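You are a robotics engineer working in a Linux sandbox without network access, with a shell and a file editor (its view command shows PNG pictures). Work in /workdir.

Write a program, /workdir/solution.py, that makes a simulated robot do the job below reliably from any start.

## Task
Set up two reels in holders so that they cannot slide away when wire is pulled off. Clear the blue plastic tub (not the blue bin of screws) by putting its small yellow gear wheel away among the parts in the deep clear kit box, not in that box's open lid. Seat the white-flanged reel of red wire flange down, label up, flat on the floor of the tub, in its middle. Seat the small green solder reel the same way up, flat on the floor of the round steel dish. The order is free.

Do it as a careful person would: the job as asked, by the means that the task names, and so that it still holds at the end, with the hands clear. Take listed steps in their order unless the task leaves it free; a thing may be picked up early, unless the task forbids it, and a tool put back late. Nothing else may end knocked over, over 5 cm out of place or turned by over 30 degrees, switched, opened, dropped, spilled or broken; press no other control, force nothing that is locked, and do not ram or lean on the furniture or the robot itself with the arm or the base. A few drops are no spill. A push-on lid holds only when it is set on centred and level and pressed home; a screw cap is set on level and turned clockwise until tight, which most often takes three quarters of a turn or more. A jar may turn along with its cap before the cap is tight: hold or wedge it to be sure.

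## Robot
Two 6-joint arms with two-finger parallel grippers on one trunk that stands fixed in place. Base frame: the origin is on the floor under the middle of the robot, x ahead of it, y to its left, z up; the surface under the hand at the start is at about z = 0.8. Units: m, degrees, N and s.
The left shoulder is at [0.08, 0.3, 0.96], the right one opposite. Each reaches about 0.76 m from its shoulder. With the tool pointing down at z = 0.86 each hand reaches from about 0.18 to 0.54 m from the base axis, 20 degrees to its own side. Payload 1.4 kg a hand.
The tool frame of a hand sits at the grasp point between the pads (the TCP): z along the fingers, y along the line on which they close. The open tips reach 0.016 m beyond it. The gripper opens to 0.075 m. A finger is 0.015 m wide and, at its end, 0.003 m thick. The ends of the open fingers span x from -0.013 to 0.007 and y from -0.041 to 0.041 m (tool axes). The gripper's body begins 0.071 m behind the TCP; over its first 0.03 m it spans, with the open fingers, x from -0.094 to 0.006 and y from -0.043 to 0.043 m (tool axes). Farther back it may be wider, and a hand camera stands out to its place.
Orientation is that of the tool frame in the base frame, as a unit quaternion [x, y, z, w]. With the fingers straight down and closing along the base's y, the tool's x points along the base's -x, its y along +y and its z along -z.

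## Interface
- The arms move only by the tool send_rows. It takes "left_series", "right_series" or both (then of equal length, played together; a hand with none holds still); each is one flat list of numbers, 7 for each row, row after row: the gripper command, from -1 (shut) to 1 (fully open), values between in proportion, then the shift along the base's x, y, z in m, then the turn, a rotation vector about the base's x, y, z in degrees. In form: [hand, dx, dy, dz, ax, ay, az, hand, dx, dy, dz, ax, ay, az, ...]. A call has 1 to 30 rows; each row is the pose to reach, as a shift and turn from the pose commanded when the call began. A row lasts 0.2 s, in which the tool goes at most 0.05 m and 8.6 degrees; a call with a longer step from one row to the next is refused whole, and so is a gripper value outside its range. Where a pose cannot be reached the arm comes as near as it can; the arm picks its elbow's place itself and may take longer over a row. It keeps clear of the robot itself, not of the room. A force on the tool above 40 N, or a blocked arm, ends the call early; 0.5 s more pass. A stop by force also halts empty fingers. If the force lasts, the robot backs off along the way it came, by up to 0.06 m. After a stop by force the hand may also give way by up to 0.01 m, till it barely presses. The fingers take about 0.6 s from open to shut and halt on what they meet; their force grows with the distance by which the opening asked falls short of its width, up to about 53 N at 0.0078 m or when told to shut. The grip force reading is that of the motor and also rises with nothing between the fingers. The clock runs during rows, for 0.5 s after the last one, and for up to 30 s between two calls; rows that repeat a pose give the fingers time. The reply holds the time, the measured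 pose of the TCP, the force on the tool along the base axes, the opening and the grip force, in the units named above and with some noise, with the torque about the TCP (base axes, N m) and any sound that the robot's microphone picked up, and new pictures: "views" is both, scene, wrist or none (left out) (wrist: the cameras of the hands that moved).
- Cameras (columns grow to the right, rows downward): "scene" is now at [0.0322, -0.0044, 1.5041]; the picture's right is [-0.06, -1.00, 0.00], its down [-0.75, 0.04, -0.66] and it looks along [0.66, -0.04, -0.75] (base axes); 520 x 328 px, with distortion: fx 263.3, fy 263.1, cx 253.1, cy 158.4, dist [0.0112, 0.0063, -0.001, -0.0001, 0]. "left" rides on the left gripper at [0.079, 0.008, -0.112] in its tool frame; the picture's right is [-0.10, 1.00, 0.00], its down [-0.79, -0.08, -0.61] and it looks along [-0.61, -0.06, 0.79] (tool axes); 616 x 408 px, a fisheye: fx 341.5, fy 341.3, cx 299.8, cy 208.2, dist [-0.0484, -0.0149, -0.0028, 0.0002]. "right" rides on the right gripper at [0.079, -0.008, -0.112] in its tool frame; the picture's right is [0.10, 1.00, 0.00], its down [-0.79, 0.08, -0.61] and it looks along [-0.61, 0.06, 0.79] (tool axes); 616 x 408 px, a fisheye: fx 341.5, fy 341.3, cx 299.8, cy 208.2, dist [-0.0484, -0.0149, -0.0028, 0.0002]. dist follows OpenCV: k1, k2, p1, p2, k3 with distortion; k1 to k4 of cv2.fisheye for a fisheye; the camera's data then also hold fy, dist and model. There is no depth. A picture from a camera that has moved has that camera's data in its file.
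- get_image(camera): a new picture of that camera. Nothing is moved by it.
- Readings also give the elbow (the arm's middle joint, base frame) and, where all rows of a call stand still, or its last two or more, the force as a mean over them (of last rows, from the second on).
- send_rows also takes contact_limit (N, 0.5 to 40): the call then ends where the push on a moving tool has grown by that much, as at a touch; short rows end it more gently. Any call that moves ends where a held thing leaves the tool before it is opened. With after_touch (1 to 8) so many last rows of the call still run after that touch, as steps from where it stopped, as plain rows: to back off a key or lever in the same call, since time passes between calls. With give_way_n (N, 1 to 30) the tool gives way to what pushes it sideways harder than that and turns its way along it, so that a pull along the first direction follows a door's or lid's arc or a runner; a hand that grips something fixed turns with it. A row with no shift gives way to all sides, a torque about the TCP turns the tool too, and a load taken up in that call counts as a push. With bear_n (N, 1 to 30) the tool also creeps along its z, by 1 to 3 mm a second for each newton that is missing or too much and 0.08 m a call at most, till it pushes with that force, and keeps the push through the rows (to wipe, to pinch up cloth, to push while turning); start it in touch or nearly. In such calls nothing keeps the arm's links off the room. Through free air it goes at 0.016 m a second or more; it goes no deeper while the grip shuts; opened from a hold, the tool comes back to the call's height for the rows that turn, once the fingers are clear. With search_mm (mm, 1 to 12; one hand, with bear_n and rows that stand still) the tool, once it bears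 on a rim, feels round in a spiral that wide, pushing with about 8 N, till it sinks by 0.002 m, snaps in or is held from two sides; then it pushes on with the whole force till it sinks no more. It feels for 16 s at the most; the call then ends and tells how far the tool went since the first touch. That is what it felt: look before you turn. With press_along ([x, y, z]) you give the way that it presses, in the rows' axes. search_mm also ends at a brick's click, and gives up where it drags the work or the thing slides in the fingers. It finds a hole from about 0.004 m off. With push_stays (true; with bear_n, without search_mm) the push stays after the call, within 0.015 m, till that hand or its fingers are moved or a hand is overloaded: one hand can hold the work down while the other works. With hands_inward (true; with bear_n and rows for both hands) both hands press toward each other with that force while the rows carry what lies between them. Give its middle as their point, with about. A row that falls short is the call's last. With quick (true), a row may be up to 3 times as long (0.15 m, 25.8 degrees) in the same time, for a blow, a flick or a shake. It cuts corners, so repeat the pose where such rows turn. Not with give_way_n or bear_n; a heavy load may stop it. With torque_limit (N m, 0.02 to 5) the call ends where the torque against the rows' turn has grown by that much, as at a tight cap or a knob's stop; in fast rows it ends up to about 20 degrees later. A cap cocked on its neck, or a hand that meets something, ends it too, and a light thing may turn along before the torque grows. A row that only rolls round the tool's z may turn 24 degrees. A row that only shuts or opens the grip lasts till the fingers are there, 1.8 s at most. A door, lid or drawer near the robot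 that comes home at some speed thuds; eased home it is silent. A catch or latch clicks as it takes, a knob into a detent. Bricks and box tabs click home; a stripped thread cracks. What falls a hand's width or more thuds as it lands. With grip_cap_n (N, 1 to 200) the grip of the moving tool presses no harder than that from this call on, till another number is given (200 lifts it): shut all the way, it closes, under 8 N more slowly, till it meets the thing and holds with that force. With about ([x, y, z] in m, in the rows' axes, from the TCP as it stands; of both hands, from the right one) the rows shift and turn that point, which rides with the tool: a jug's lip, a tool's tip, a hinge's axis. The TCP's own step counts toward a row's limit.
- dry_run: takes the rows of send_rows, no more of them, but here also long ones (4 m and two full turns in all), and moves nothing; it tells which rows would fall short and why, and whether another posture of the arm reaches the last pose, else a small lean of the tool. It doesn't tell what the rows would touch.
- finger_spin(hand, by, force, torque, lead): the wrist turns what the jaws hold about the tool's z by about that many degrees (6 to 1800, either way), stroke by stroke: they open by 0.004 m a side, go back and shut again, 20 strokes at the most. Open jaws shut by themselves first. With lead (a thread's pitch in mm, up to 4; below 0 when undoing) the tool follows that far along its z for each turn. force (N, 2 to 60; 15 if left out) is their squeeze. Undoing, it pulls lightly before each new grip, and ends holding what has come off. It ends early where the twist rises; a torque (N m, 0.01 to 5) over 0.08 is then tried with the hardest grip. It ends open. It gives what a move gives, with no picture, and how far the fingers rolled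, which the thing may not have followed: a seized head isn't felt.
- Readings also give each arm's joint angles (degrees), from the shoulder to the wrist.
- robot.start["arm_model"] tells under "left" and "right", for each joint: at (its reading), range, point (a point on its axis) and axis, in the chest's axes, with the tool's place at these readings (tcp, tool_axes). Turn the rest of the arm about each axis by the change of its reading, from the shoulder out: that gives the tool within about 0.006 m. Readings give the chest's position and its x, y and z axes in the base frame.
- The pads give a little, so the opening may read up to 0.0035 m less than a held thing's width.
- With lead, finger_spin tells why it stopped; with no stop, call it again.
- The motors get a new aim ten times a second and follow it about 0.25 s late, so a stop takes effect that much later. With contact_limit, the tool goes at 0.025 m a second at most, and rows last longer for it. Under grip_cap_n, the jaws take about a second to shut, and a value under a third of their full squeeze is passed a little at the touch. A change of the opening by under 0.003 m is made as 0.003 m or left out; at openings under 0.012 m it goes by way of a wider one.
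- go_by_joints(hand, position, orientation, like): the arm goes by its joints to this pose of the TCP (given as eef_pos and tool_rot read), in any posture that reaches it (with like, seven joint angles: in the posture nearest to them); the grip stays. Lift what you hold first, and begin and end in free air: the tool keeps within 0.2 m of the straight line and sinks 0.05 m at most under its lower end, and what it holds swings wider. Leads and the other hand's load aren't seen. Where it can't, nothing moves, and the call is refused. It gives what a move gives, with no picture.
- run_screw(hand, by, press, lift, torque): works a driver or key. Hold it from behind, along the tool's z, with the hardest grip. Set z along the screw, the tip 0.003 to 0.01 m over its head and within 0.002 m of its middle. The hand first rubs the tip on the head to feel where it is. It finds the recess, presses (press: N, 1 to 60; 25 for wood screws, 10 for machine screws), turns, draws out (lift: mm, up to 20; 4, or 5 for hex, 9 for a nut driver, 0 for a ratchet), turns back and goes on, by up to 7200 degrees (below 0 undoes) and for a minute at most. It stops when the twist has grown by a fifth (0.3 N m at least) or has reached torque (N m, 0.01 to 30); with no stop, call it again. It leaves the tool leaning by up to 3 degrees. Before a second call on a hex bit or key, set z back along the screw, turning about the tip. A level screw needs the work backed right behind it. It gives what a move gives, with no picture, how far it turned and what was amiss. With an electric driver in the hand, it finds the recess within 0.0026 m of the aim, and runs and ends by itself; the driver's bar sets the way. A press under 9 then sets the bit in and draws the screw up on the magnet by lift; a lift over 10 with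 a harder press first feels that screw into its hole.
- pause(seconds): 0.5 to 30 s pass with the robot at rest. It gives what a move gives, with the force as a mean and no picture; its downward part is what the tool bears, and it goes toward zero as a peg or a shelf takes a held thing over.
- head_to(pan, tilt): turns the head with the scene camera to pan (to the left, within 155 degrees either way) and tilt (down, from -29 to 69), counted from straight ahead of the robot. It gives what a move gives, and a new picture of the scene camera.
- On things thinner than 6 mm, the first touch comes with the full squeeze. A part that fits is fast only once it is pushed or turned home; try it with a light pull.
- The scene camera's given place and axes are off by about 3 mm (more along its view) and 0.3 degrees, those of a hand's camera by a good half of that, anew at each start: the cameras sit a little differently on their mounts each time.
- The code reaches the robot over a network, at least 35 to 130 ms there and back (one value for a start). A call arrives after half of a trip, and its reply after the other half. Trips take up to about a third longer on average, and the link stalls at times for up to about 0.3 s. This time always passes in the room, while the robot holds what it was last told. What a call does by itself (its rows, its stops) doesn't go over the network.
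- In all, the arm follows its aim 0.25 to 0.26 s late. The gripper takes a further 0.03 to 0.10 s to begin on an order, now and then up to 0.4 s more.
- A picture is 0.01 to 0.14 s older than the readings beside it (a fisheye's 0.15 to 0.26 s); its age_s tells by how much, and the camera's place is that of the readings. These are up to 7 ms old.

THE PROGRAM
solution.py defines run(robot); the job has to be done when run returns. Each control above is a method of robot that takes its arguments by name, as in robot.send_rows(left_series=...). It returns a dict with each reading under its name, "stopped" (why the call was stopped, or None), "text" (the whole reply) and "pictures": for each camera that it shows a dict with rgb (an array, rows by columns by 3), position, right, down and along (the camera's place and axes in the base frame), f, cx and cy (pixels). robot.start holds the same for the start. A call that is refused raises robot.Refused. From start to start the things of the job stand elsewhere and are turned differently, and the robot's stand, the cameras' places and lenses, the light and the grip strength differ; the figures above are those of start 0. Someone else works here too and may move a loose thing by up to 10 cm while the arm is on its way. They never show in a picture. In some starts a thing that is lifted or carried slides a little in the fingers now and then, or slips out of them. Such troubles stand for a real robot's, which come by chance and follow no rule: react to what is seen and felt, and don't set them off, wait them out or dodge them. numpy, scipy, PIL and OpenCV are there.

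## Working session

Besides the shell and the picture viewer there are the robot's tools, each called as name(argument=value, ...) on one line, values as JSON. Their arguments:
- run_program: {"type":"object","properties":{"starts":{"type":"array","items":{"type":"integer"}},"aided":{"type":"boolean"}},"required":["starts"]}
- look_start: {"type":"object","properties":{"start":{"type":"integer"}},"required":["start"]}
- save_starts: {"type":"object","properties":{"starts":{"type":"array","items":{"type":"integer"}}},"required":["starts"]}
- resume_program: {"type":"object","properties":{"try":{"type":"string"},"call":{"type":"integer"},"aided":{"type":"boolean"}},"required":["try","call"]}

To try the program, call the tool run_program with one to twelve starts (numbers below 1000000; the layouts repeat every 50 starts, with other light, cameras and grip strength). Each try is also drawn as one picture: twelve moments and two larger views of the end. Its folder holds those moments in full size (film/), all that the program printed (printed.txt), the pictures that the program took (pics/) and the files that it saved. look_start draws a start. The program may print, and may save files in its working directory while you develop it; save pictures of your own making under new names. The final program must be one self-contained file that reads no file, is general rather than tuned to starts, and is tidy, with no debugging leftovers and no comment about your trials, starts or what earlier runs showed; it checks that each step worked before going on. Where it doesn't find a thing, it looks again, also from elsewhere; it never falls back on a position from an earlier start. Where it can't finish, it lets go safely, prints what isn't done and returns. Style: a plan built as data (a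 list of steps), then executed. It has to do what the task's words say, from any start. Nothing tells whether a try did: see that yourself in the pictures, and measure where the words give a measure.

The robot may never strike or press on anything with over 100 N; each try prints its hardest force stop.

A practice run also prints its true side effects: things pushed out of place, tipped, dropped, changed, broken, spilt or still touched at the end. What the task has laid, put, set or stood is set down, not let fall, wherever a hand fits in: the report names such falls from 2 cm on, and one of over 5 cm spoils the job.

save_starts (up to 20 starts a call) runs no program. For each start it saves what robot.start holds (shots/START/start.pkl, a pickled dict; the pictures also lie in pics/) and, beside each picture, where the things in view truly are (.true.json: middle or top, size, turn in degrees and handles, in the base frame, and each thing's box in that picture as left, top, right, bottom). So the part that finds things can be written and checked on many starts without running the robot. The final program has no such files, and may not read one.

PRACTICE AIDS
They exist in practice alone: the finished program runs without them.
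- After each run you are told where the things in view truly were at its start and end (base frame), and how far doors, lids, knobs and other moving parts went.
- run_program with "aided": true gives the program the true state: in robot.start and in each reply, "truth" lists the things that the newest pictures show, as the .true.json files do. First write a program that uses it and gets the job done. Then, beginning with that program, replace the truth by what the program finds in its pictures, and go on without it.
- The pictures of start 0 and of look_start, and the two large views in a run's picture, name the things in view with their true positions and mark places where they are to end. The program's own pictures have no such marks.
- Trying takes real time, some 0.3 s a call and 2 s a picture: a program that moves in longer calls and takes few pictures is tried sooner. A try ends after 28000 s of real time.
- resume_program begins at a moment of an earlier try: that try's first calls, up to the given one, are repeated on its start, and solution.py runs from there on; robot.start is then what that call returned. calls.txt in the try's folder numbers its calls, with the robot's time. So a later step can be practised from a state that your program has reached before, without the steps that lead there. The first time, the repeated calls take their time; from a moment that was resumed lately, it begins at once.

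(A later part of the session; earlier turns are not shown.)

View /workdir/tmp/m.png

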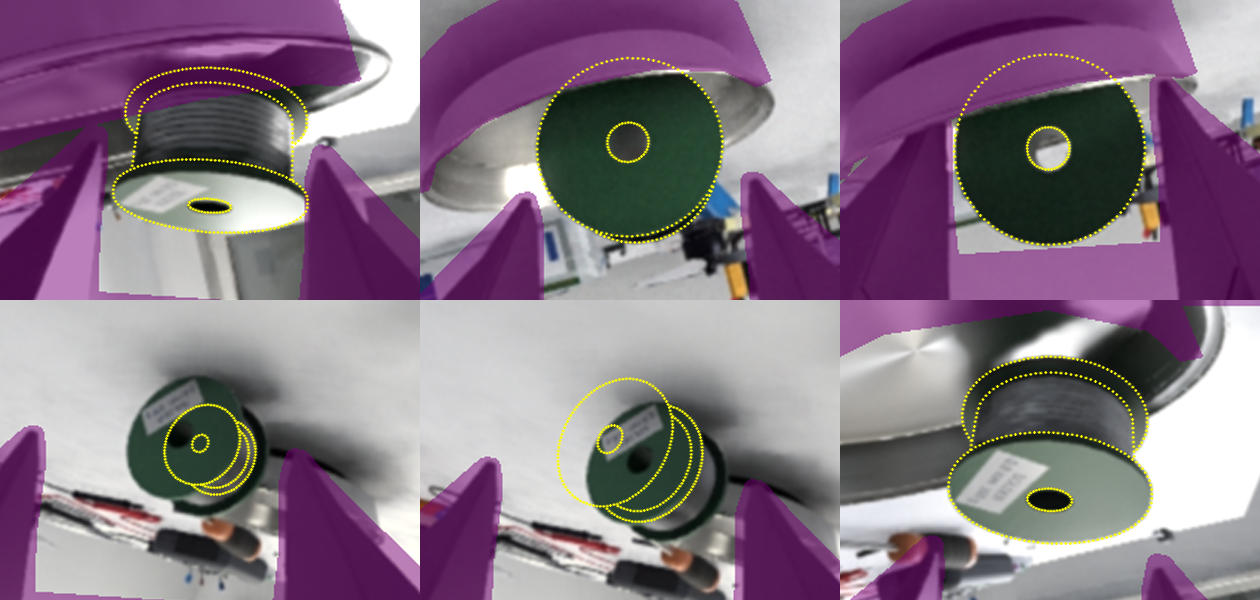

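```bash
cd /workdir && wc -l sol/* && cat sol/1_shapes.py
```

```text
  208 sol/1_shapes.py
  438 sol/2_vision.py
  337 sol/3_arm.py
  551 sol/4_job.py
 1534 total
"""Clear the gear wheel out of the tub and seat two reels in their holders.

Things are found by fitting simple coloured shapes to the pictures: roughly
with the head camera, then exactly, relative to the fingers, with the camera
of the hand that works. The job itself is the list PLAN at the end.
"""
from contextlib import suppress
from copy import copy
from dataclasses import dataclass, field, replace

import cv2
import numpy as np
from scipy.spatial.transform import Rotation

TABLE = 0.8
UP = np.array([0.0, 0.0, 1.0])


# ------------------------------------------------------------------ geometry

def unit(v):
    v = np.asarray(v, float)
    return v / (np.linalg.norm(v, axis=-1, keepdims=True) + 1e-12)


def turn(vector):
    """Rotation matrix of a rotation vector in degrees."""
    return Rotation.from_rotvec(vector, degrees=True).as_matrix()


def turn_between(a, b):
    """Rotation vector (degrees) that takes orientation a to b."""
    return Rotation.from_matrix(b @ a.T).as_rotvec(degrees=True)


def swing(a, b):
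    """The least rotation that takes direction a to direction b."""
    axis = np.cross(a, b)
    return turn(unit(axis) * np.degrees(np.arctan2(np.linalg.norm(axis), np.dot(a, b))))


def leaning(heading, lean):
    """The direction that leans from straight up toward a heading."""
    return turn(UP * heading) @ turn([0, lean, 0]) @ UP


def apart(a, b):
    """Distance of two places, seen from above."""
    return float(np.hypot(a[0] - b[0], a[1] - b[1]))


def at_height(place, z):
    return np.array([place[0], place[1], z])


def ramp(x, zero, one):
    return np.clip((x - zero) / (one - zero), 0.0, 1.0)


def grid(*ranges):
    return [values.ravel() for values in np.meshgrid(*ranges)]


def cylinder(radius, *heights, count=40):
    a = np.linspace(0, 2 * np.pi, count, endpoint=False)
    return np.vstack([np.c_[radius * np.cos(a), radius * np.sin(a), np.full(count, z)] for z in heights])


def block(length, width, *heights, corner=0.0005, at=(0.0, 0.0), yaw=0.0, pitch=0.0):
    """Corners of a block with rounded upright edges."""
    a = np.radians([quarter + k for quarter in (0, 90, 180, 270) for k in (1, 30, 60, 89)])
    way = np.c_[np.cos(a), np.sin(a)]
    outline = np.sign(way) * [length / 2 - corner, width / 2 - corner] + corner * way
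    middle = np.mean(heights)
    points = np.vstack([np.c_[outline, np.full(16, z - middle)] for z in heights])
    return points @ (turn(UP * yaw) @ turn([pitch, 0, 0])).T + [at[0], at[1], middle]


def cord(radius, *places):
    """The straight pieces of a cord that runs through some places."""
    ball = radius * np.vstack([np.eye(3), -np.eye(3)])
    return [np.vstack([ball + a, ball + b]) for a, b in zip(places, places[1:])]


# -------------------------------------------------------------------- things

@dataclass(frozen=True, eq=False)
class Kind:
    """The shape of a thing, with its foot at the origin."""
    name: str
    size: tuple             # length, width, height
    parts: tuple            # what is seen of it: convex parts as (colour, points)
    marks: tuple = ()       # colours to know it by; the first is searched for
    solids: tuple = ()      # what a hand may hit: convex plateaus, the later on or within the earlier
    period: float = 0.0     # turn after which it looks the same; 0 for a round thing
    sure: float = 0.4       # least score at which it counts as seen


@dataclass
class Thing:
    """A thing of some kind at some place."""
    kind: Kind
    foot: np.ndarray
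    axes: np.ndarray = field(default_factory=lambda: np.eye(3))
    score: float = 0.0      # how well its colours were seen
    support: float = 0.0    # how well its borders were

    def world(self, points):
        return np.asarray(points) @ self.axes.T + self.foot

    def local(self, points):
        return (np.asarray(points) - self.foot) @ self.axes

    @property
    def up(self):
        return self.axes[:, 2]

    @property
    def top(self):
        return self.world([0, 0, self.kind.size[2]])

    @property
    def middle(self):
        return self.world([0, 0, self.kind.size[2] / 2])

    @property
    def lean(self):
        return float(np.degrees(np.arccos(np.clip(self.up[2], -1, 1))))

    def flipped(self):
        """The same reel with its other flange as the top."""
        return replace(self, foot=self.top, axes=self.axes * [1, -1, -1])

    def covers(self, place, margin=0.0):
        """Whether a place lies within the thing's outline, seen from above."""
        x, y, _ = abs(self.local(place))
        length, width, _ = np.divide(self.kind.size, 2) + margin
        return bool(x < length and y < width if self.kind.period else np.hypot(x, y) < length)


def resting_height(kind, up):
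    """How high above its lowest point a round thing has its middle, for a direction of its axis."""
    return abs(up[..., 2]) * kind.size[2] / 2 + np.linalg.norm(up[..., :2], axis=-1) * kind.size[0] / 2


def reel(name, radius, height, thick, wound, flange, wire, marks):
    parts = (("hole", cylinder(0.0057, -0.0002)),
             (flange, cylinder(radius, 0, thick)),
             (wire, cylinder(wound, thick, height - thick)),
             (flange, cylinder(radius, height - thick, height)),
             ("hole", cylinder(0.0057, height + 0.0002)))
    return Kind(name, (2 * radius, 2 * radius, height), parts, marks, (cylinder(radius, 0, height),))


TUB_FLOOR, DISH_FLOOR, BOX_FLOOR = 0.004, 0.014, 0.038
WIRE = reel("wire reel", 0.035, 0.045, 0.0028, 0.0292, "plain", "red", ("red", "hole"))
SOLDER = reel("solder reel", 0.026, 0.0264, 0.0017, 0.0219, "green", "steel", ("green", "hole"))
GEAR = Kind("gear wheel", (0.026, 0.026, 0.006), (("yellow", cylinder(0.013, 0.0055, 0.006)),), ("yellow",),
            (cylinder(0.013, 0, 0.01),))
TUB = Kind("tub", (0.084, 0.1, 0.036),
           (("blue", np.vstack([block(0.0824, 0.0984, 0, corner=0.0065),
                                block(0.086, 0.102, 0.034, 0.036, corner=0.0065)])),
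            ("inside", block(0.0792, 0.0952, 0.0361, corner=0.005))),
           ("blue",), (block(0.084, 0.1, 0.036, corner=0.0065), block(0.077, 0.093, TUB_FLOOR, corner=0.004)), period=180)
DISH = Kind("dish", (0.129, 0.129, 0.03), (), solids=(cylinder(0.065, 0.03), cylinder(0.055, DISH_FLOOR)), sure=0.28)
DISH_RINGS = ((0.0645, 0.029), (0.0545, DISH_FLOOR))    # radius and height of its rim and of its floor's edge
SERVO_LEAD = cord(0.0014, (-0.081, -0.0414, 0.0594), (-0.07, -0.0493, 0.0576), (-0.0646, -0.0655, 0.058),
                  (-0.0535, -0.0726, 0.0588), (-0.0365, -0.0794, 0.0607), (-0.015, -0.0848, 0.0652),
                  (0.0022, -0.0798, 0.0684), (0.018, -0.068, 0.0698))
BOX_PARTS = (("sky", block(0.041, 0.043, 0.052, at=(0.018, 0.031), yaw=13, pitch=16)),          # keypad
             ("pink", block(0.042, 0.013, 0.044, at=(0.027, 0.001), yaw=13, pitch=16)),
             ("navy", block(0.023, 0.012, 0.038, 0.058, at=(0.001, -0.058), yaw=16)),           # servo
             ("red", block(0.026, 0.015, 0.038, 0.054, at=(-0.024, 0.043), yaw=10)),            # buzzer
             ("dark", block(0.016, 0.019, 0.038, 0.055, at=(-0.0105, 0.004), yaw=13)),          # relay
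             ("dark", block(0.004, 0.035, 0.038, 0.064, at=(-0.069, 0.018))),                   # joystick
             ("dark", block(0.02, 0.021, 0.043, 0.061, at=(-0.056, 0.016), corner=0.004)),
             ("dark", block(0.014, 0.008, 0.0555, 0.0585, at=(-0.0894, -0.0403), yaw=10)),      # plug
             ("green", block(0.002, 0.0345, 0.038, 0.062, at=(-0.062, 0.072))),                 # circuit board
             *(("orange", piece) for piece in SERVO_LEAD))
BOX = Kind("kit box", (0.177, 0.218, 0.055), BOX_PARTS, ("sky", "navy", "red", "dark", "green", "orange"),
           (block(0.03, 0.13, 0.056, at=(-0.1, 0)), block(0.177, 0.218, 0.055), block(0.162, 0.204, BOX_FLOOR),
            block(0.17, 0.218, 0.055, at=(0.175, 0)), block(0.032, 0.014, 0.067, at=(0.001, -0.058), yaw=16),
            *(points for _, points in BOX_PARTS)),
           period=360, sure=0.3)
SUPPLY = Kind("power supply", (0.131, 0.171, 0.129),
              (("plain", block(0.1, 0.171, 0, 0.129)), ("dark", block(0.001, 0.171, 0.002, 0.129, at=(-0.0505, 0)))),
              ("dark",), (block(0.14, 0.175, 0.129, at=(-0.002, 0)),), period=360, sure=0.55)
BARE = Kind("bare bench", (0.1, 0.1, 0.0), ())
FIXTURES, REELS, LOOSE = (SUPPLY, BOX, TUB, DISH), (WIRE, SOLDER), (WIRE, SOLDER, GEAR)
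FLOORS = {TUB: TUB_FLOOR, DISH: DISH_FLOOR, BOX: BOX_FLOOR}
RIMS = {TUB: np.multiply(TUB.size, [[0.5, 0.5, 1], [-0.5, 0.5, 1], [-0.5, -0.5, 1], [0.5, -0.5, 1]]),
        DISH: cylinder(0.065, 0.03, count=16)}


def finger_tips(gap):
    """The ends of both fingers, in the tool's axes."""
    tip = np.array([[0.0055, 0, 0.016], [-0.005, 0, 0.016], [0.0055, 0.003, 0.016], [-0.005, 0.003, 0.016],
                    [-0.018, 0, -0.001], [0.006, 0, -0.001], [0.006, 0.008, -0.001]]) + [0, gap / 2 + 0.0003, 0]
    return Kind("fingers", (0.02, gap, 0.016), (("dark", tip), ("dark", tip * [1, -1, 1])), ("dark",))


def hand_parts(gap):
    """Convex parts that together cover what a hand's camera sees of the hand."""
    tip = finger_tips(gap).parts[0][1]
    root = np.array([[x, gap / 2 + y, -0.055] for x in (-0.075, 0.006) for y in (0, 0.034)])
    finger = np.vstack([tip[4:], root])
    body = block(0.1, 0.15, -0.1, -0.052, at=(-0.044, 0))
    return [tip, finger, tip * [1, -1, 1], finger * [1, -1, 1], body]
```

```bash
cd /workdir && cat sol/2_vision.py
```

```text
# -------------------------------------------------------------------- vision

# How much of a colour a pixel has (for edges), and whether it is of that colour (for areas).
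TONES = {
    "red": lambda r, g, b: r - (g + b) / 2,
    "pink": lambda r, g, b: r - (g + b) / 2,
    "orange": lambda r, g, b: r - b,
    "green": lambda r, g, b: 2.5 * (g - (r + b) / 2) - (r + g + b) / 20,
    "blue": lambda r, g, b: b - r,
    "sky": lambda r, g, b: (g + b) / 2 - r,
    "navy": lambda r, g, b: b - (r + g) / 2,
    "yellow": lambda r, g, b: (r + g) / 2 - b,
    "dark": lambda r, g, b: -(r + g + b) / 6,
    "hole": lambda r, g, b: -(r + g + b) / 6,
}
COLOURS = {
    "red": lambda r, g, b, v: ramp((r - np.maximum(g, b) - abs(g - b)) / v, 0.15, 0.45),
    "orange": lambda r, g, b, v: ramp(np.minimum(r - g, 1.5 * (g - b)) / v, 0.08, 0.25),
    "green": lambda r, g, b, v: ramp((g - np.maximum(r, b)) / v, 0.03, 0.12),
    "blue": lambda r, g, b, v: ramp(np.minimum(b - r, 3 * (g - r)) / v, 0.1, 0.25) * ramp((b - g) / v, 0.55, 0.4),
    "sky": lambda r, g, b, v: ramp(np.minimum(g - r, 2 * (b - g)), 0.1, 0.2),
    "navy": lambda r, g, b, v: ramp((b - np.maximum(r, g)) / v, 0.15, 0.4),
    "yellow": lambda r, g, b, v: ramp((np.minimum(r, g) - b - abs(r - g)) / v, 0.08, 0.25),
    "dark": lambda r, g, b, v: ramp(v, 0.6, 0.4),
}
FAR_TO_NEAR = (16, 12, 8, 4, 2, 2)      # how many pixels away edges are looked for, round by round


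class View:
    """A picture, balanced so that the table is white, and the camera that took it."""

    def __init__(self, picture):
        u, _, vt = np.linalg.svd(np.array([picture["right"], picture["down"], picture["along"]], float).T)
        self.axes = u @ vt
        self.eye = np.asarray(picture["position"], float)
        self.focal = picture["f"]
        self.lens = np.array([[picture["f"], 0, picture["cx"]],
                              [0, picture.get("fy", picture["f"]), picture["cy"]], [0, 0, 1.0]])
        self.dist = np.asarray(picture.get("dist", np.zeros(5)), float)
        self.fisheye = picture.get("model") == "fisheye"
        rgb = cv2.GaussianBlur(picture["rgb"].astype(np.float32), (0, 0), 0.9 if self.fisheye else 0.5)
        some = rgb[::4, ::4].reshape(-1, 3)
        light = some.mean(axis=1)
        low, high = np.percentile(light, [60, 92])
        self.rgb = rgb / np.median(some[(light >= low) & (light <= high)], axis=0)
        self.grey = self.rgb.mean(axis=2)
        self.open = np.zeros(self.grey.shape, np.float32)
        self.open[2:-2, 2:-2] = 1
        if self.fisheye:
            rows, columns = np.indices(self.grey.shape)
            self.open[np.hypot(columns - picture["cx"], rows - picture["cy"]) > 0.92 * self.focal] = 0
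        self.layers = {}

    def project(self, points):
        x, y, z = ((np.reshape(points, (-1, 3)) - self.eye) @ self.axes).T
        k = self.dist
        if self.fisheye:
            r = np.hypot(x, y) + 1e-12
            angle = np.minimum(np.arctan2(r, z), 1.45)
            scale = angle * np.polyval([k[3], k[2], k[1], k[0], 1], angle ** 2) / r
            x, y = x * scale, y * scale
        else:
            x, y = x / np.maximum(z, 0.01), y / np.maximum(z, 0.01)
            r2 = np.minimum(x * x + y * y, 3.0)
            scale = np.polyval([k[4], k[1], k[0], 1], r2)
            x, y = (x * scale + 2 * k[2] * x * y + k[3] * (r2 + 2 * x * x),
                    y * scale + 2 * k[3] * x * y + k[2] * (r2 + 2 * y * y))
        return np.c_[x, y] * np.diag(self.lens)[:2] + self.lens[:2, 2]

    def rays(self, pixels):
        undistort = cv2.fisheye.undistortPoints if self.fisheye else cv2.undistortPoints
        flat = undistort(np.reshape(pixels, (-1, 1, 2)).astype(float), self.lens, self.dist)[:, 0]
        return unit(np.c_[flat, np.ones(len(flat))]) @ self.axes.T

    def on_level(self, ray, z):
        """Where a ray meets the level z."""
        return self.eye + ray * (z - self.eye[2]) / min(ray[2], -0.05)

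    def tone(self, colour):
        if colour not in TONES:
            return np.zeros_like(self.grey)
        if ("tone", colour) not in self.layers:
            self.layers["tone", colour] = TONES[colour](*cv2.split(self.rgb))
        return self.layers["tone", colour]

    def share(self, colour):
        if colour not in self.layers:
            self.layers[colour] = COLOURS[colour](*cv2.split(self.rgb), self.grey + 0.08).astype(np.float32)
        return self.layers[colour]

    def hide(self, parts, margin=4):
        """Leave out of all fits what these convex parts cover."""
        for points in parts:
            points = np.vstack([points, (points + np.roll(points, 1, axis=0)) / 2])
            outline = cv2.convexHull(np.clip(self.project(points), -2000, 2000).astype(np.int32))
            cv2.fillConvexPoly(self.open, outline, 0)
            cv2.polylines(self.open, [outline], True, 0, max(1, 2 * margin))

    def without(self, parts, margin=1):
        """The same view with some parts hidden."""
        view = copy(self)
        view.open = self.open.copy()
        view.hide(parts, margin if self.fisheye else 0)
        return view

    def into(self, holder):
        """The same view with the near walls of a holder hidden."""
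        if not holder or holder.kind not in RIMS:
            return self
        corners, eye = RIMS[holder.kind], holder.local(self.eye)
        walls = [np.array(ends) for ends in zip(corners, np.roll(corners, 1, axis=0))]
        return self.without([holder.world(np.vstack([wall, wall * [0.93, 0.93, 1], wall * [1, 1, 0]])) for wall in walls
                             if (eye - wall.mean(axis=0))[:2] @ wall.mean(axis=0)[:2] > 0])


def sample(layer, pixels):
    """Values of a picture layer at an array of pixel places."""
    pixels = np.asarray(pixels, np.float32)
    grid = pixels if pixels.ndim == 3 else pixels[None]
    return cv2.remap(layer, grid, None, cv2.INTER_LINEAR).reshape(pixels.shape[:-1])


class Outline:
    """How a thing would look from a camera: the outlines of its parts, the farthest first."""

    def __init__(self, view, thing):
        self.view = view
        self.axes = swing(UP, unit(thing.middle - view.eye))
        self.parts = []
        placed = [(colour, thing.world(points)) for colour, points in thing.kind.parts]
        for colour, points in sorted(placed, key=lambda p: -np.linalg.norm(p[1].mean(axis=0) - view.eye)):
            flat = self.flatten(points)
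            order = cv2.convexHull((flat * 1000).astype(np.float32), returnPoints=False)[:, 0]
            self.parts.append((colour, points[order], flat[order]))

    def flatten(self, points):
        seen = (points - self.view.eye) @ self.axes
        return seen[:, :2] / np.maximum(seen[:, 2:], 0.005)

    def raise_(self, flat):
        return self.view.eye + np.c_[flat, np.ones(len(flat))] @ self.axes.T

    def owner(self, flat):
        """Number of the part that shows at each place, or -1."""
        owner = np.full(len(flat), -1)
        for number, (_, _, corners) in enumerate(self.parts):
            side = np.roll(corners, -1, axis=0) - corners
            outward = np.c_[side[:, 1], -side[:, 0]]
            owner[(flat @ outward.T <= (corners * outward).sum(axis=1)).all(axis=1)] = number
        return owner

    def colour_of(self, owner):
        return np.array([part[0] for part in self.parts] + ["table"])[owner]

    def patch(self, colour, count=18):
        """Rays on and around the parts of a colour: points, pixels, the colour due at each."""
        corners = np.vstack([part[2] for part in self.parts if part[0] == colour][-1 if colour == "hole" else 0:])
        low, high = corners.min(axis=0), corners.max(axis=0)
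        margin = 0.15 * (high - low) + 1.5 / self.view.focal
        flat = np.stack(np.meshgrid(*np.linspace(low - margin, high + margin, count).T), axis=-1).reshape(-1, 2)
        points = self.raise_(flat)
        return points, self.view.project(points), self.colour_of(self.owner(flat))

    def borders(self):
        """Points on the borders that show, their outward normals in the picture, the colours on both sides."""
        pixel = 1 / self.view.focal
        for number, (colour, points, flat) in enumerate(self.parts):
            side = np.roll(flat, -1, axis=0) - flat
            run = np.r_[0, np.cumsum(np.linalg.norm(side, axis=1) + 1e-9)]
            count = int(np.clip(run[-1] / pixel / 2, 12, 110))
            along = (np.arange(count) + 0.5) * run[-1] / count
            k = np.searchsorted(run, along) - 1
            share = ((along - run[k]) / (run[k + 1] - run[k]))[:, None]
            places = points[k] + share * (np.roll(points, -1, axis=0)[k] - points[k])
            here, outward = self.flatten(places), unit(np.c_[side[k, 1], -side[k, 0]])
            beyond = self.owner(here + outward * pixel)
            shows = (self.owner(here - outward * pixel * 0.3) == number) & (beyond < number)
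            ahead = self.view.project(self.raise_(here + unit(side[k]) * pixel)) - self.view.project(places)
            normals = unit(np.c_[ahead[:, 1], -ahead[:, 0]])
            others = self.colour_of(beyond)
            for other in sorted(set(others[shows])):
                chosen = shows & (others == other)
                yield places[chosen], normals[chosen], colour, other


def likeness(view, thing):
    """How well the picture shows the thing's colours where they are due, from 0 to 1."""
    outline, scores = Outline(view, thing), []
    for colour in thing.kind.marks:
        _, pixels, due = outline.patch(colour)
        free = sample(view.open, pixels) > 0.99
        on, off = free & (due == colour), free & (due != colour) & (due != "inside")
        if on.sum() < max(3, 0.25 * (due == colour).sum()) or not off.any():
            if not scores and not thing.kind.period:
                return 0.0
        elif colour != "hole":
            has = sample(view.share(colour), pixels)
            scores.append(max(0.0, has[on].mean() - has[off].mean()))
        elif thing.lean < 45 and thing.up @ unit(view.eye - thing.top) > 0.2:    # else the bore is lit or unseen
            grey = sample(view.grey, pixels)
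            scores.append(ramp(grey[on].mean() / (grey[off].mean() + 0.01), 1.0, 0.55))
    scores = sorted(scores or [0.0])[-3:]
    return float((np.mean(scores) + 2 * scores[0]) / 3)


def find_edges(view, thing, reach):
    """Match border points of a thing to edges within reach (pixels): points, normals, edges, weights."""
    steps = np.arange(-reach - 1, reach + 1.01, 0.5)
    found = []
    for points, normals, inner, outer in Outline(view, thing).borders():
        coloured = inner in TONES or outer in TONES
        if (inner == outer and coloured) or (not coloured and reach > 2):
            continue
        pixels = view.project(points)
        lines = pixels[:, None] + steps[:, None] * normals[:, None]
        if inner == "hole":
            outer = "table"
        values = sample(view.tone(inner), lines) - sample(view.tone(outer), lines) if coloured \
            else sample(view.grey, lines)
        fall = (values[:, :-2] - values[:, 2:]) * (sample(view.open, lines)[:, 1:-1] > 0.99)
        fall = fall if coloured else abs(fall) / 2
        best = (fall * (1 - 0.4 * (steps[1:-1] / reach) ** 2))[:, 1:-1].argmax(axis=1) + 1
        before, peak, after = (fall[np.arange(len(best)), best + k] for k in (-1, 0, 1))
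        offset = np.clip(0.5 * (before - after) / np.minimum(before - 2 * peak + after, -1e-6), -1, 1)
        weight = ramp(peak, 0.008, 0.04) * (peak >= np.maximum(before, after) - 0.002) * (before != 0) * (after != 0)
        keep = sample(view.open, pixels) > 0.99
        edges = pixels + (steps[best + 1] + 0.5 * offset)[:, None] * normals
        found.append((points[keep], normals[keep], edges[keep], weight[keep]))
    return [np.concatenate(column) for column in zip(*found)] if found else [np.zeros(0)] * 4


def edge_support(view, thing):
    """The share of a thing's borders that lie on edges of the picture."""
    points, normals, edges, weights = find_edges(view, thing, 2)
    if not len(weights):
        return 0.0
    return float(np.mean(weights * np.exp(-0.5 * ((view.project(points) - edges) * normals).sum(axis=1) ** 2)))


def fit(view, start, reaches, lean=0.0, rise=0.0, slide=0.05, spin=20.0):
    """Move a thing till its borders lie on the picture's edges.

    lean and spin (degrees), rise and slide (m) tell how far it may be from where it starts.
    """
    doubt = np.maximum([slide, slide, rise, lean, lean, spin if start.kind.period else 0], 1e-6)
    pivot, change, thing = start.top, np.zeros(6), start

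    def moved(by):
        rotation = turn(start.axes @ (by[3:] * doubt[3:]))
        return replace(start, foot=pivot + rotation @ (start.foot - pivot) + by[:3] * doubt[:3],
                       axes=rotation @ start.axes)

    for reach in reaches:
        points, normals, edges, weights = find_edges(view, thing, reach)
        if weights.sum() < 5:
            break
        local = thing.local(points)

        def misses(by):
            return ((view.project(moved(by).world(local)) - edges) * normals).sum(axis=1)

        slopes = np.array([(misses(change + 0.001 * e) - misses(change)) / 0.001 for e in np.eye(6)]).T
        for spread in (reach / 2, reach / 3, reach / 4):
            miss = misses(change)
            trust = weights / (1 + (miss / max(spread, 0.5)) ** 2) / max(1.5, reach) ** 2
            change = change - np.linalg.solve(slopes.T @ (slopes * trust[:, None]) + np.eye(6),
                                              slopes.T @ (trust * miss) + change)
        thing = moved(change)
    return replace(thing, score=likeness(view, thing), support=edge_support(view, thing))


def blobs(view, colour, least):
    """Mean rays and solid angles of the patches of a colour."""
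    mask = ((view.share(colour) > 0.5) & (view.open > 0)).astype(np.uint8)
    mask = cv2.morphologyEx(mask, cv2.MORPH_CLOSE, np.ones((3, 3), np.uint8))
    _, _, stats, centres = cv2.connectedComponentsWithStats(mask)
    return [(view.rays(centre)[0], area) for centre, area in zip(centres[1:], stats[1:, cv2.CC_STAT_AREA])
            if area >= least]


def on_bench(place):
    return 0.15 < place[0] < 0.95 and abs(place[1]) < 0.7


def put_on_blob(view, thing, ray, area):
    """Shift a thing sideways till its first mark lies on a blob; None if the sizes don't agree."""
    colour = thing.kind.marks[0]
    z = np.mean([thing.world(points)[:, 2].mean() for name, points in thing.kind.parts if name == colour])
    goal = view.on_level(ray, z)
    if not on_bench(goal):
        return None
    behind = 0.03 * unit(at_height(ray, 0))     # the mark lies on the side that faces the camera
    thing = replace(thing, foot=thing.foot + at_height(goal - thing.middle, 0) + behind)
    for least_open in (0, 0.5, 0.5):
        points, pixels, due = Outline(view, thing).patch(colour)
        on = ((due == colour) | (due == "inside")) & (sample(view.open, pixels) >= least_open)
        if not on.any():
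            return None
        thing = replace(thing, foot=thing.foot + goal - view.on_level(unit(points[on].mean(axis=0) - view.eye), z))
    due_area = on.mean() * cv2.contourArea(cv2.convexHull(pixels.astype(np.float32)))
    return thing if 0.2 < area / (due_area + 1) < 2.5 else None


def ring_votes(view, x, y, z, radius):
    """How well the picture, seen from above, shows a grey ring at the level z around each place of a grid."""
    pixels = view.project(np.stack([x, y, np.full(x.shape, z)], axis=-1)).reshape(*x.shape, 2)
    grey = sample(view.grey, pixels)
    grey -= cv2.GaussianBlur(grey, (0, 0), 2)       # soft shadows are no rings
    usable = sample(view.open * (1 - view.share("navy")), pixels)
    slope = cv2.Sobel(grey, -1, 1, 0) + 1j * cv2.Sobel(grey, -1, 0, 1)
    ways = cv2.erode(usable, np.ones((5, 5))) * slope ** 2 / (abs(slope) ** 2 + 0.15 ** 2)
    near = np.arange(-40, 41) * (x[0, 1] - x[0, 0])
    place = near[None] + 1j * near[:, None] + 1e-9
    ring = np.exp(-0.5 * ((abs(place) - radius) / 0.0015) ** 2)
    ring = ring / ring.sum() * (place / abs(place)) ** 2
    return sum(cv2.filter2D(part(ways).astype(np.float32), -1, part(ring), borderType=cv2.BORDER_CONSTANT)
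               for part in (np.real, np.imag))


def find_dish(view, around, span):
    """The dish where the picture best shows its rings, or None; from afar only its rim can be told."""
    offsets = np.arange(-span - 0.065, span + 0.065, 0.002)
    x, y = np.meshgrid(around[0] + offsets, around[1] + offsets)
    rings, levels = (DISH_RINGS, TABLE + np.linspace(-0.014, 0.014, 11)) if view.fisheye else (DISH_RINGS[:1], [TABLE])
    votes = np.array([np.mean([ring_votes(view, x, y, level + height, radius) for radius, height in rings], axis=0)
                      for level in levels])
    k, row, column = np.unravel_index(votes.argmax(), votes.shape)
    if votes.max() < DISH.sure:
        return None
    return Thing(DISH, np.array([x[row, column], y[row, column], levels[k]]), score=float(votes.max()))


def guesses_of(view, kind, z, around, span):
    """Rough places for an upright thing with its foot at the level z, within a span around a place."""
    guesses = []
    for ray, area in blobs(view, kind.marks[0], 60 if view.fisheye else 8):
        turned = [put_on_blob(view, Thing(kind, UP * z, turn(UP * yaw)), ray, area)
                  for yaw in np.arange(0, kind.period or 1, 15)]
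        turned = [replace(thing, score=likeness(view, thing)) for thing in turned
                  if thing and apart(thing.foot, around) < span]
        guesses += sorted(turned, key=lambda thing: -thing.score)[:1]
    return sorted(guesses, key=lambda thing: -thing.score)[:4]


def slid_onto(view, thing):
    """A thing shifted across the picture to where its first mark meets it best."""
    colour, centre = thing.kind.marks[0], view.project(thing.middle)[0]
    parts = [(name, view.project(points) - centre) for name, points, _ in Outline(view, thing).parts]
    half = int(min(1.2 * max(abs(pixels).max() for _, pixels in parts), 150))
    stencil = np.zeros((2 * half + 1, 2 * half + 1), np.float32)
    for name, pixels in parts:
        cv2.fillConvexPoly(stencil, np.int32((pixels + half) * 16), float(name == colour), shift=4)
    window = cv2.getRectSubPix(view.tone(colour), (4 * half + 1, 4 * half + 1), tuple(centre))
    _, match, _, corner = cv2.minMaxLoc(cv2.matchTemplate(window, stencil, cv2.TM_CCOEFF_NORMED))
    middle = view.on_level(view.rays(centre + corner - half)[0], thing.middle[2])
    return replace(thing, foot=thing.foot + middle - thing.middle, score=match)


def fallen_guesses(view, kind, z, around, span):
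    """Rough poses for a reel that leans or lies on its side at the level z, within a span around a place."""
    ups = [leaning(heading, lean) for lean, headings in ((22, 8), (45, 12), (68, 16), (90, 24))
           for heading in np.arange(0, 180 if lean == 90 else 360, 360 / headings)]
    guesses = []
    for ray, _ in sorted(blobs(view, kind.marks[0], 100), key=lambda blob: -blob[1])[:4]:
        if apart(view.on_level(ray, z + kind.size[2] / 2), around) < span:
            posed = [Thing(kind, view.on_level(ray, z + resting_height(kind, up)) - up * kind.size[2] / 2, swing(UP, up))
                     for up in ups]
            posed = [slid_onto(view, slid_onto(view, thing)) for thing in posed]
            guesses += sorted(posed, key=lambda thing: -thing.score)[:8]
    return guesses


def label_shows(view, reel):
    """Whether a reel's top flange has a label: a patch on the green one, print on the white one."""
    length, _, height = reel.kind.size
    face = view.project(reel.world(np.vstack([cylinder(radius, height, count=90)
                                              for radius in np.arange(0.01, length / 2 - 0.004, 0.001)])))
    free = sample(view.open, face) > 0.99
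    if reel.kind is SOLDER:
        return np.mean(free & (sample(view.share("green"), face) < 0.3)) > 0.1
    strokes = cv2.morphologyEx(view.grey, cv2.MORPH_BLACKHAT, np.ones((9, 9))) / (view.grey + 0.01)
    return np.mean(free & (sample(strokes, face) > 0.035)) > 0.035


def refine(view, start, doubt=1.0):
    """Fit a thing to a view: upright to the head camera's, in any attitude to a hand camera's."""
    if view.fisheye:
        return fit(view, start, FAR_TO_NEAR, lean=4 * doubt, rise=0.006 * doubt)
    return fit(view, start, (4, 3, 2))


def tracked(view, reel):
    """A reel fitted anew near its last place and in about its last attitude."""
    return max((refine(view, start) for start in [reel, slid_onto(view, reel), *shiftings(view, reel, 0.012)]),
               key=lambda thing: thing.support)


def matches(view, kind, z, around, span, last):
    """What may be a thing that rests on the level z, within a span around a place or where it last was."""
    known = [last] if last else []
    found = [refine(view, start) for start in guesses_of(view, kind, z, around, span) + known]
    if kind not in REELS or not view.fisheye:
        return found
    if not any(thing.support > 0.45 and thing.score > kind.sure for thing in found):
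        found += [refine(view, start, 2.5) for start in fallen_guesses(view, kind, z, around, span) + known]
    return [thing for thing in found if thing.support > 0.35]


def best_of(things):
    """The best of the matches that are good enough, or None."""
    return max((thing for thing in things if thing.score >= thing.kind.sure),
               key=lambda thing: thing.score * (thing.support + 0.05), default=None)


def hidden(view, thing):
    """Whether most of a thing's top is out of sight."""
    rim = thing.world(cylinder(thing.kind.size[0] / 2, thing.kind.size[2]))
    return sample(view.open, view.project(rim)).mean() < 0.6


def shiftings(view, thing, by):
    """A thing shifted to all sides in the picture."""
    return [replace(thing, foot=thing.foot + view.axes @ [x, y, 0]) for x in (-by, 0, by) for y in (-by, 0, by) if x or y]


def leanings(thing, angle):
    """A thing leant about its top to all sides."""
    rotations = [turn(angle * np.array([np.cos(a), np.sin(a), 0])) for a in np.arange(6) * np.pi / 3]
    return [replace(thing, foot=thing.top + r @ (thing.foot - thing.top), axes=r @ thing.axes) for r in rotations]


def litter(view, places):
    """How surely something other than the bare table shows at places."""
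    vivid = (view.rgb.max(axis=2) - view.rgb.min(axis=2)) / (view.grey + 0.08)
    other = np.maximum(ramp(vivid, 0.15, 0.3), ramp(view.grey, 0.6, 0.45)) * view.open
    return sample(other.astype(np.float32), view.project(places).reshape(*places.shape[:2], 2))
```

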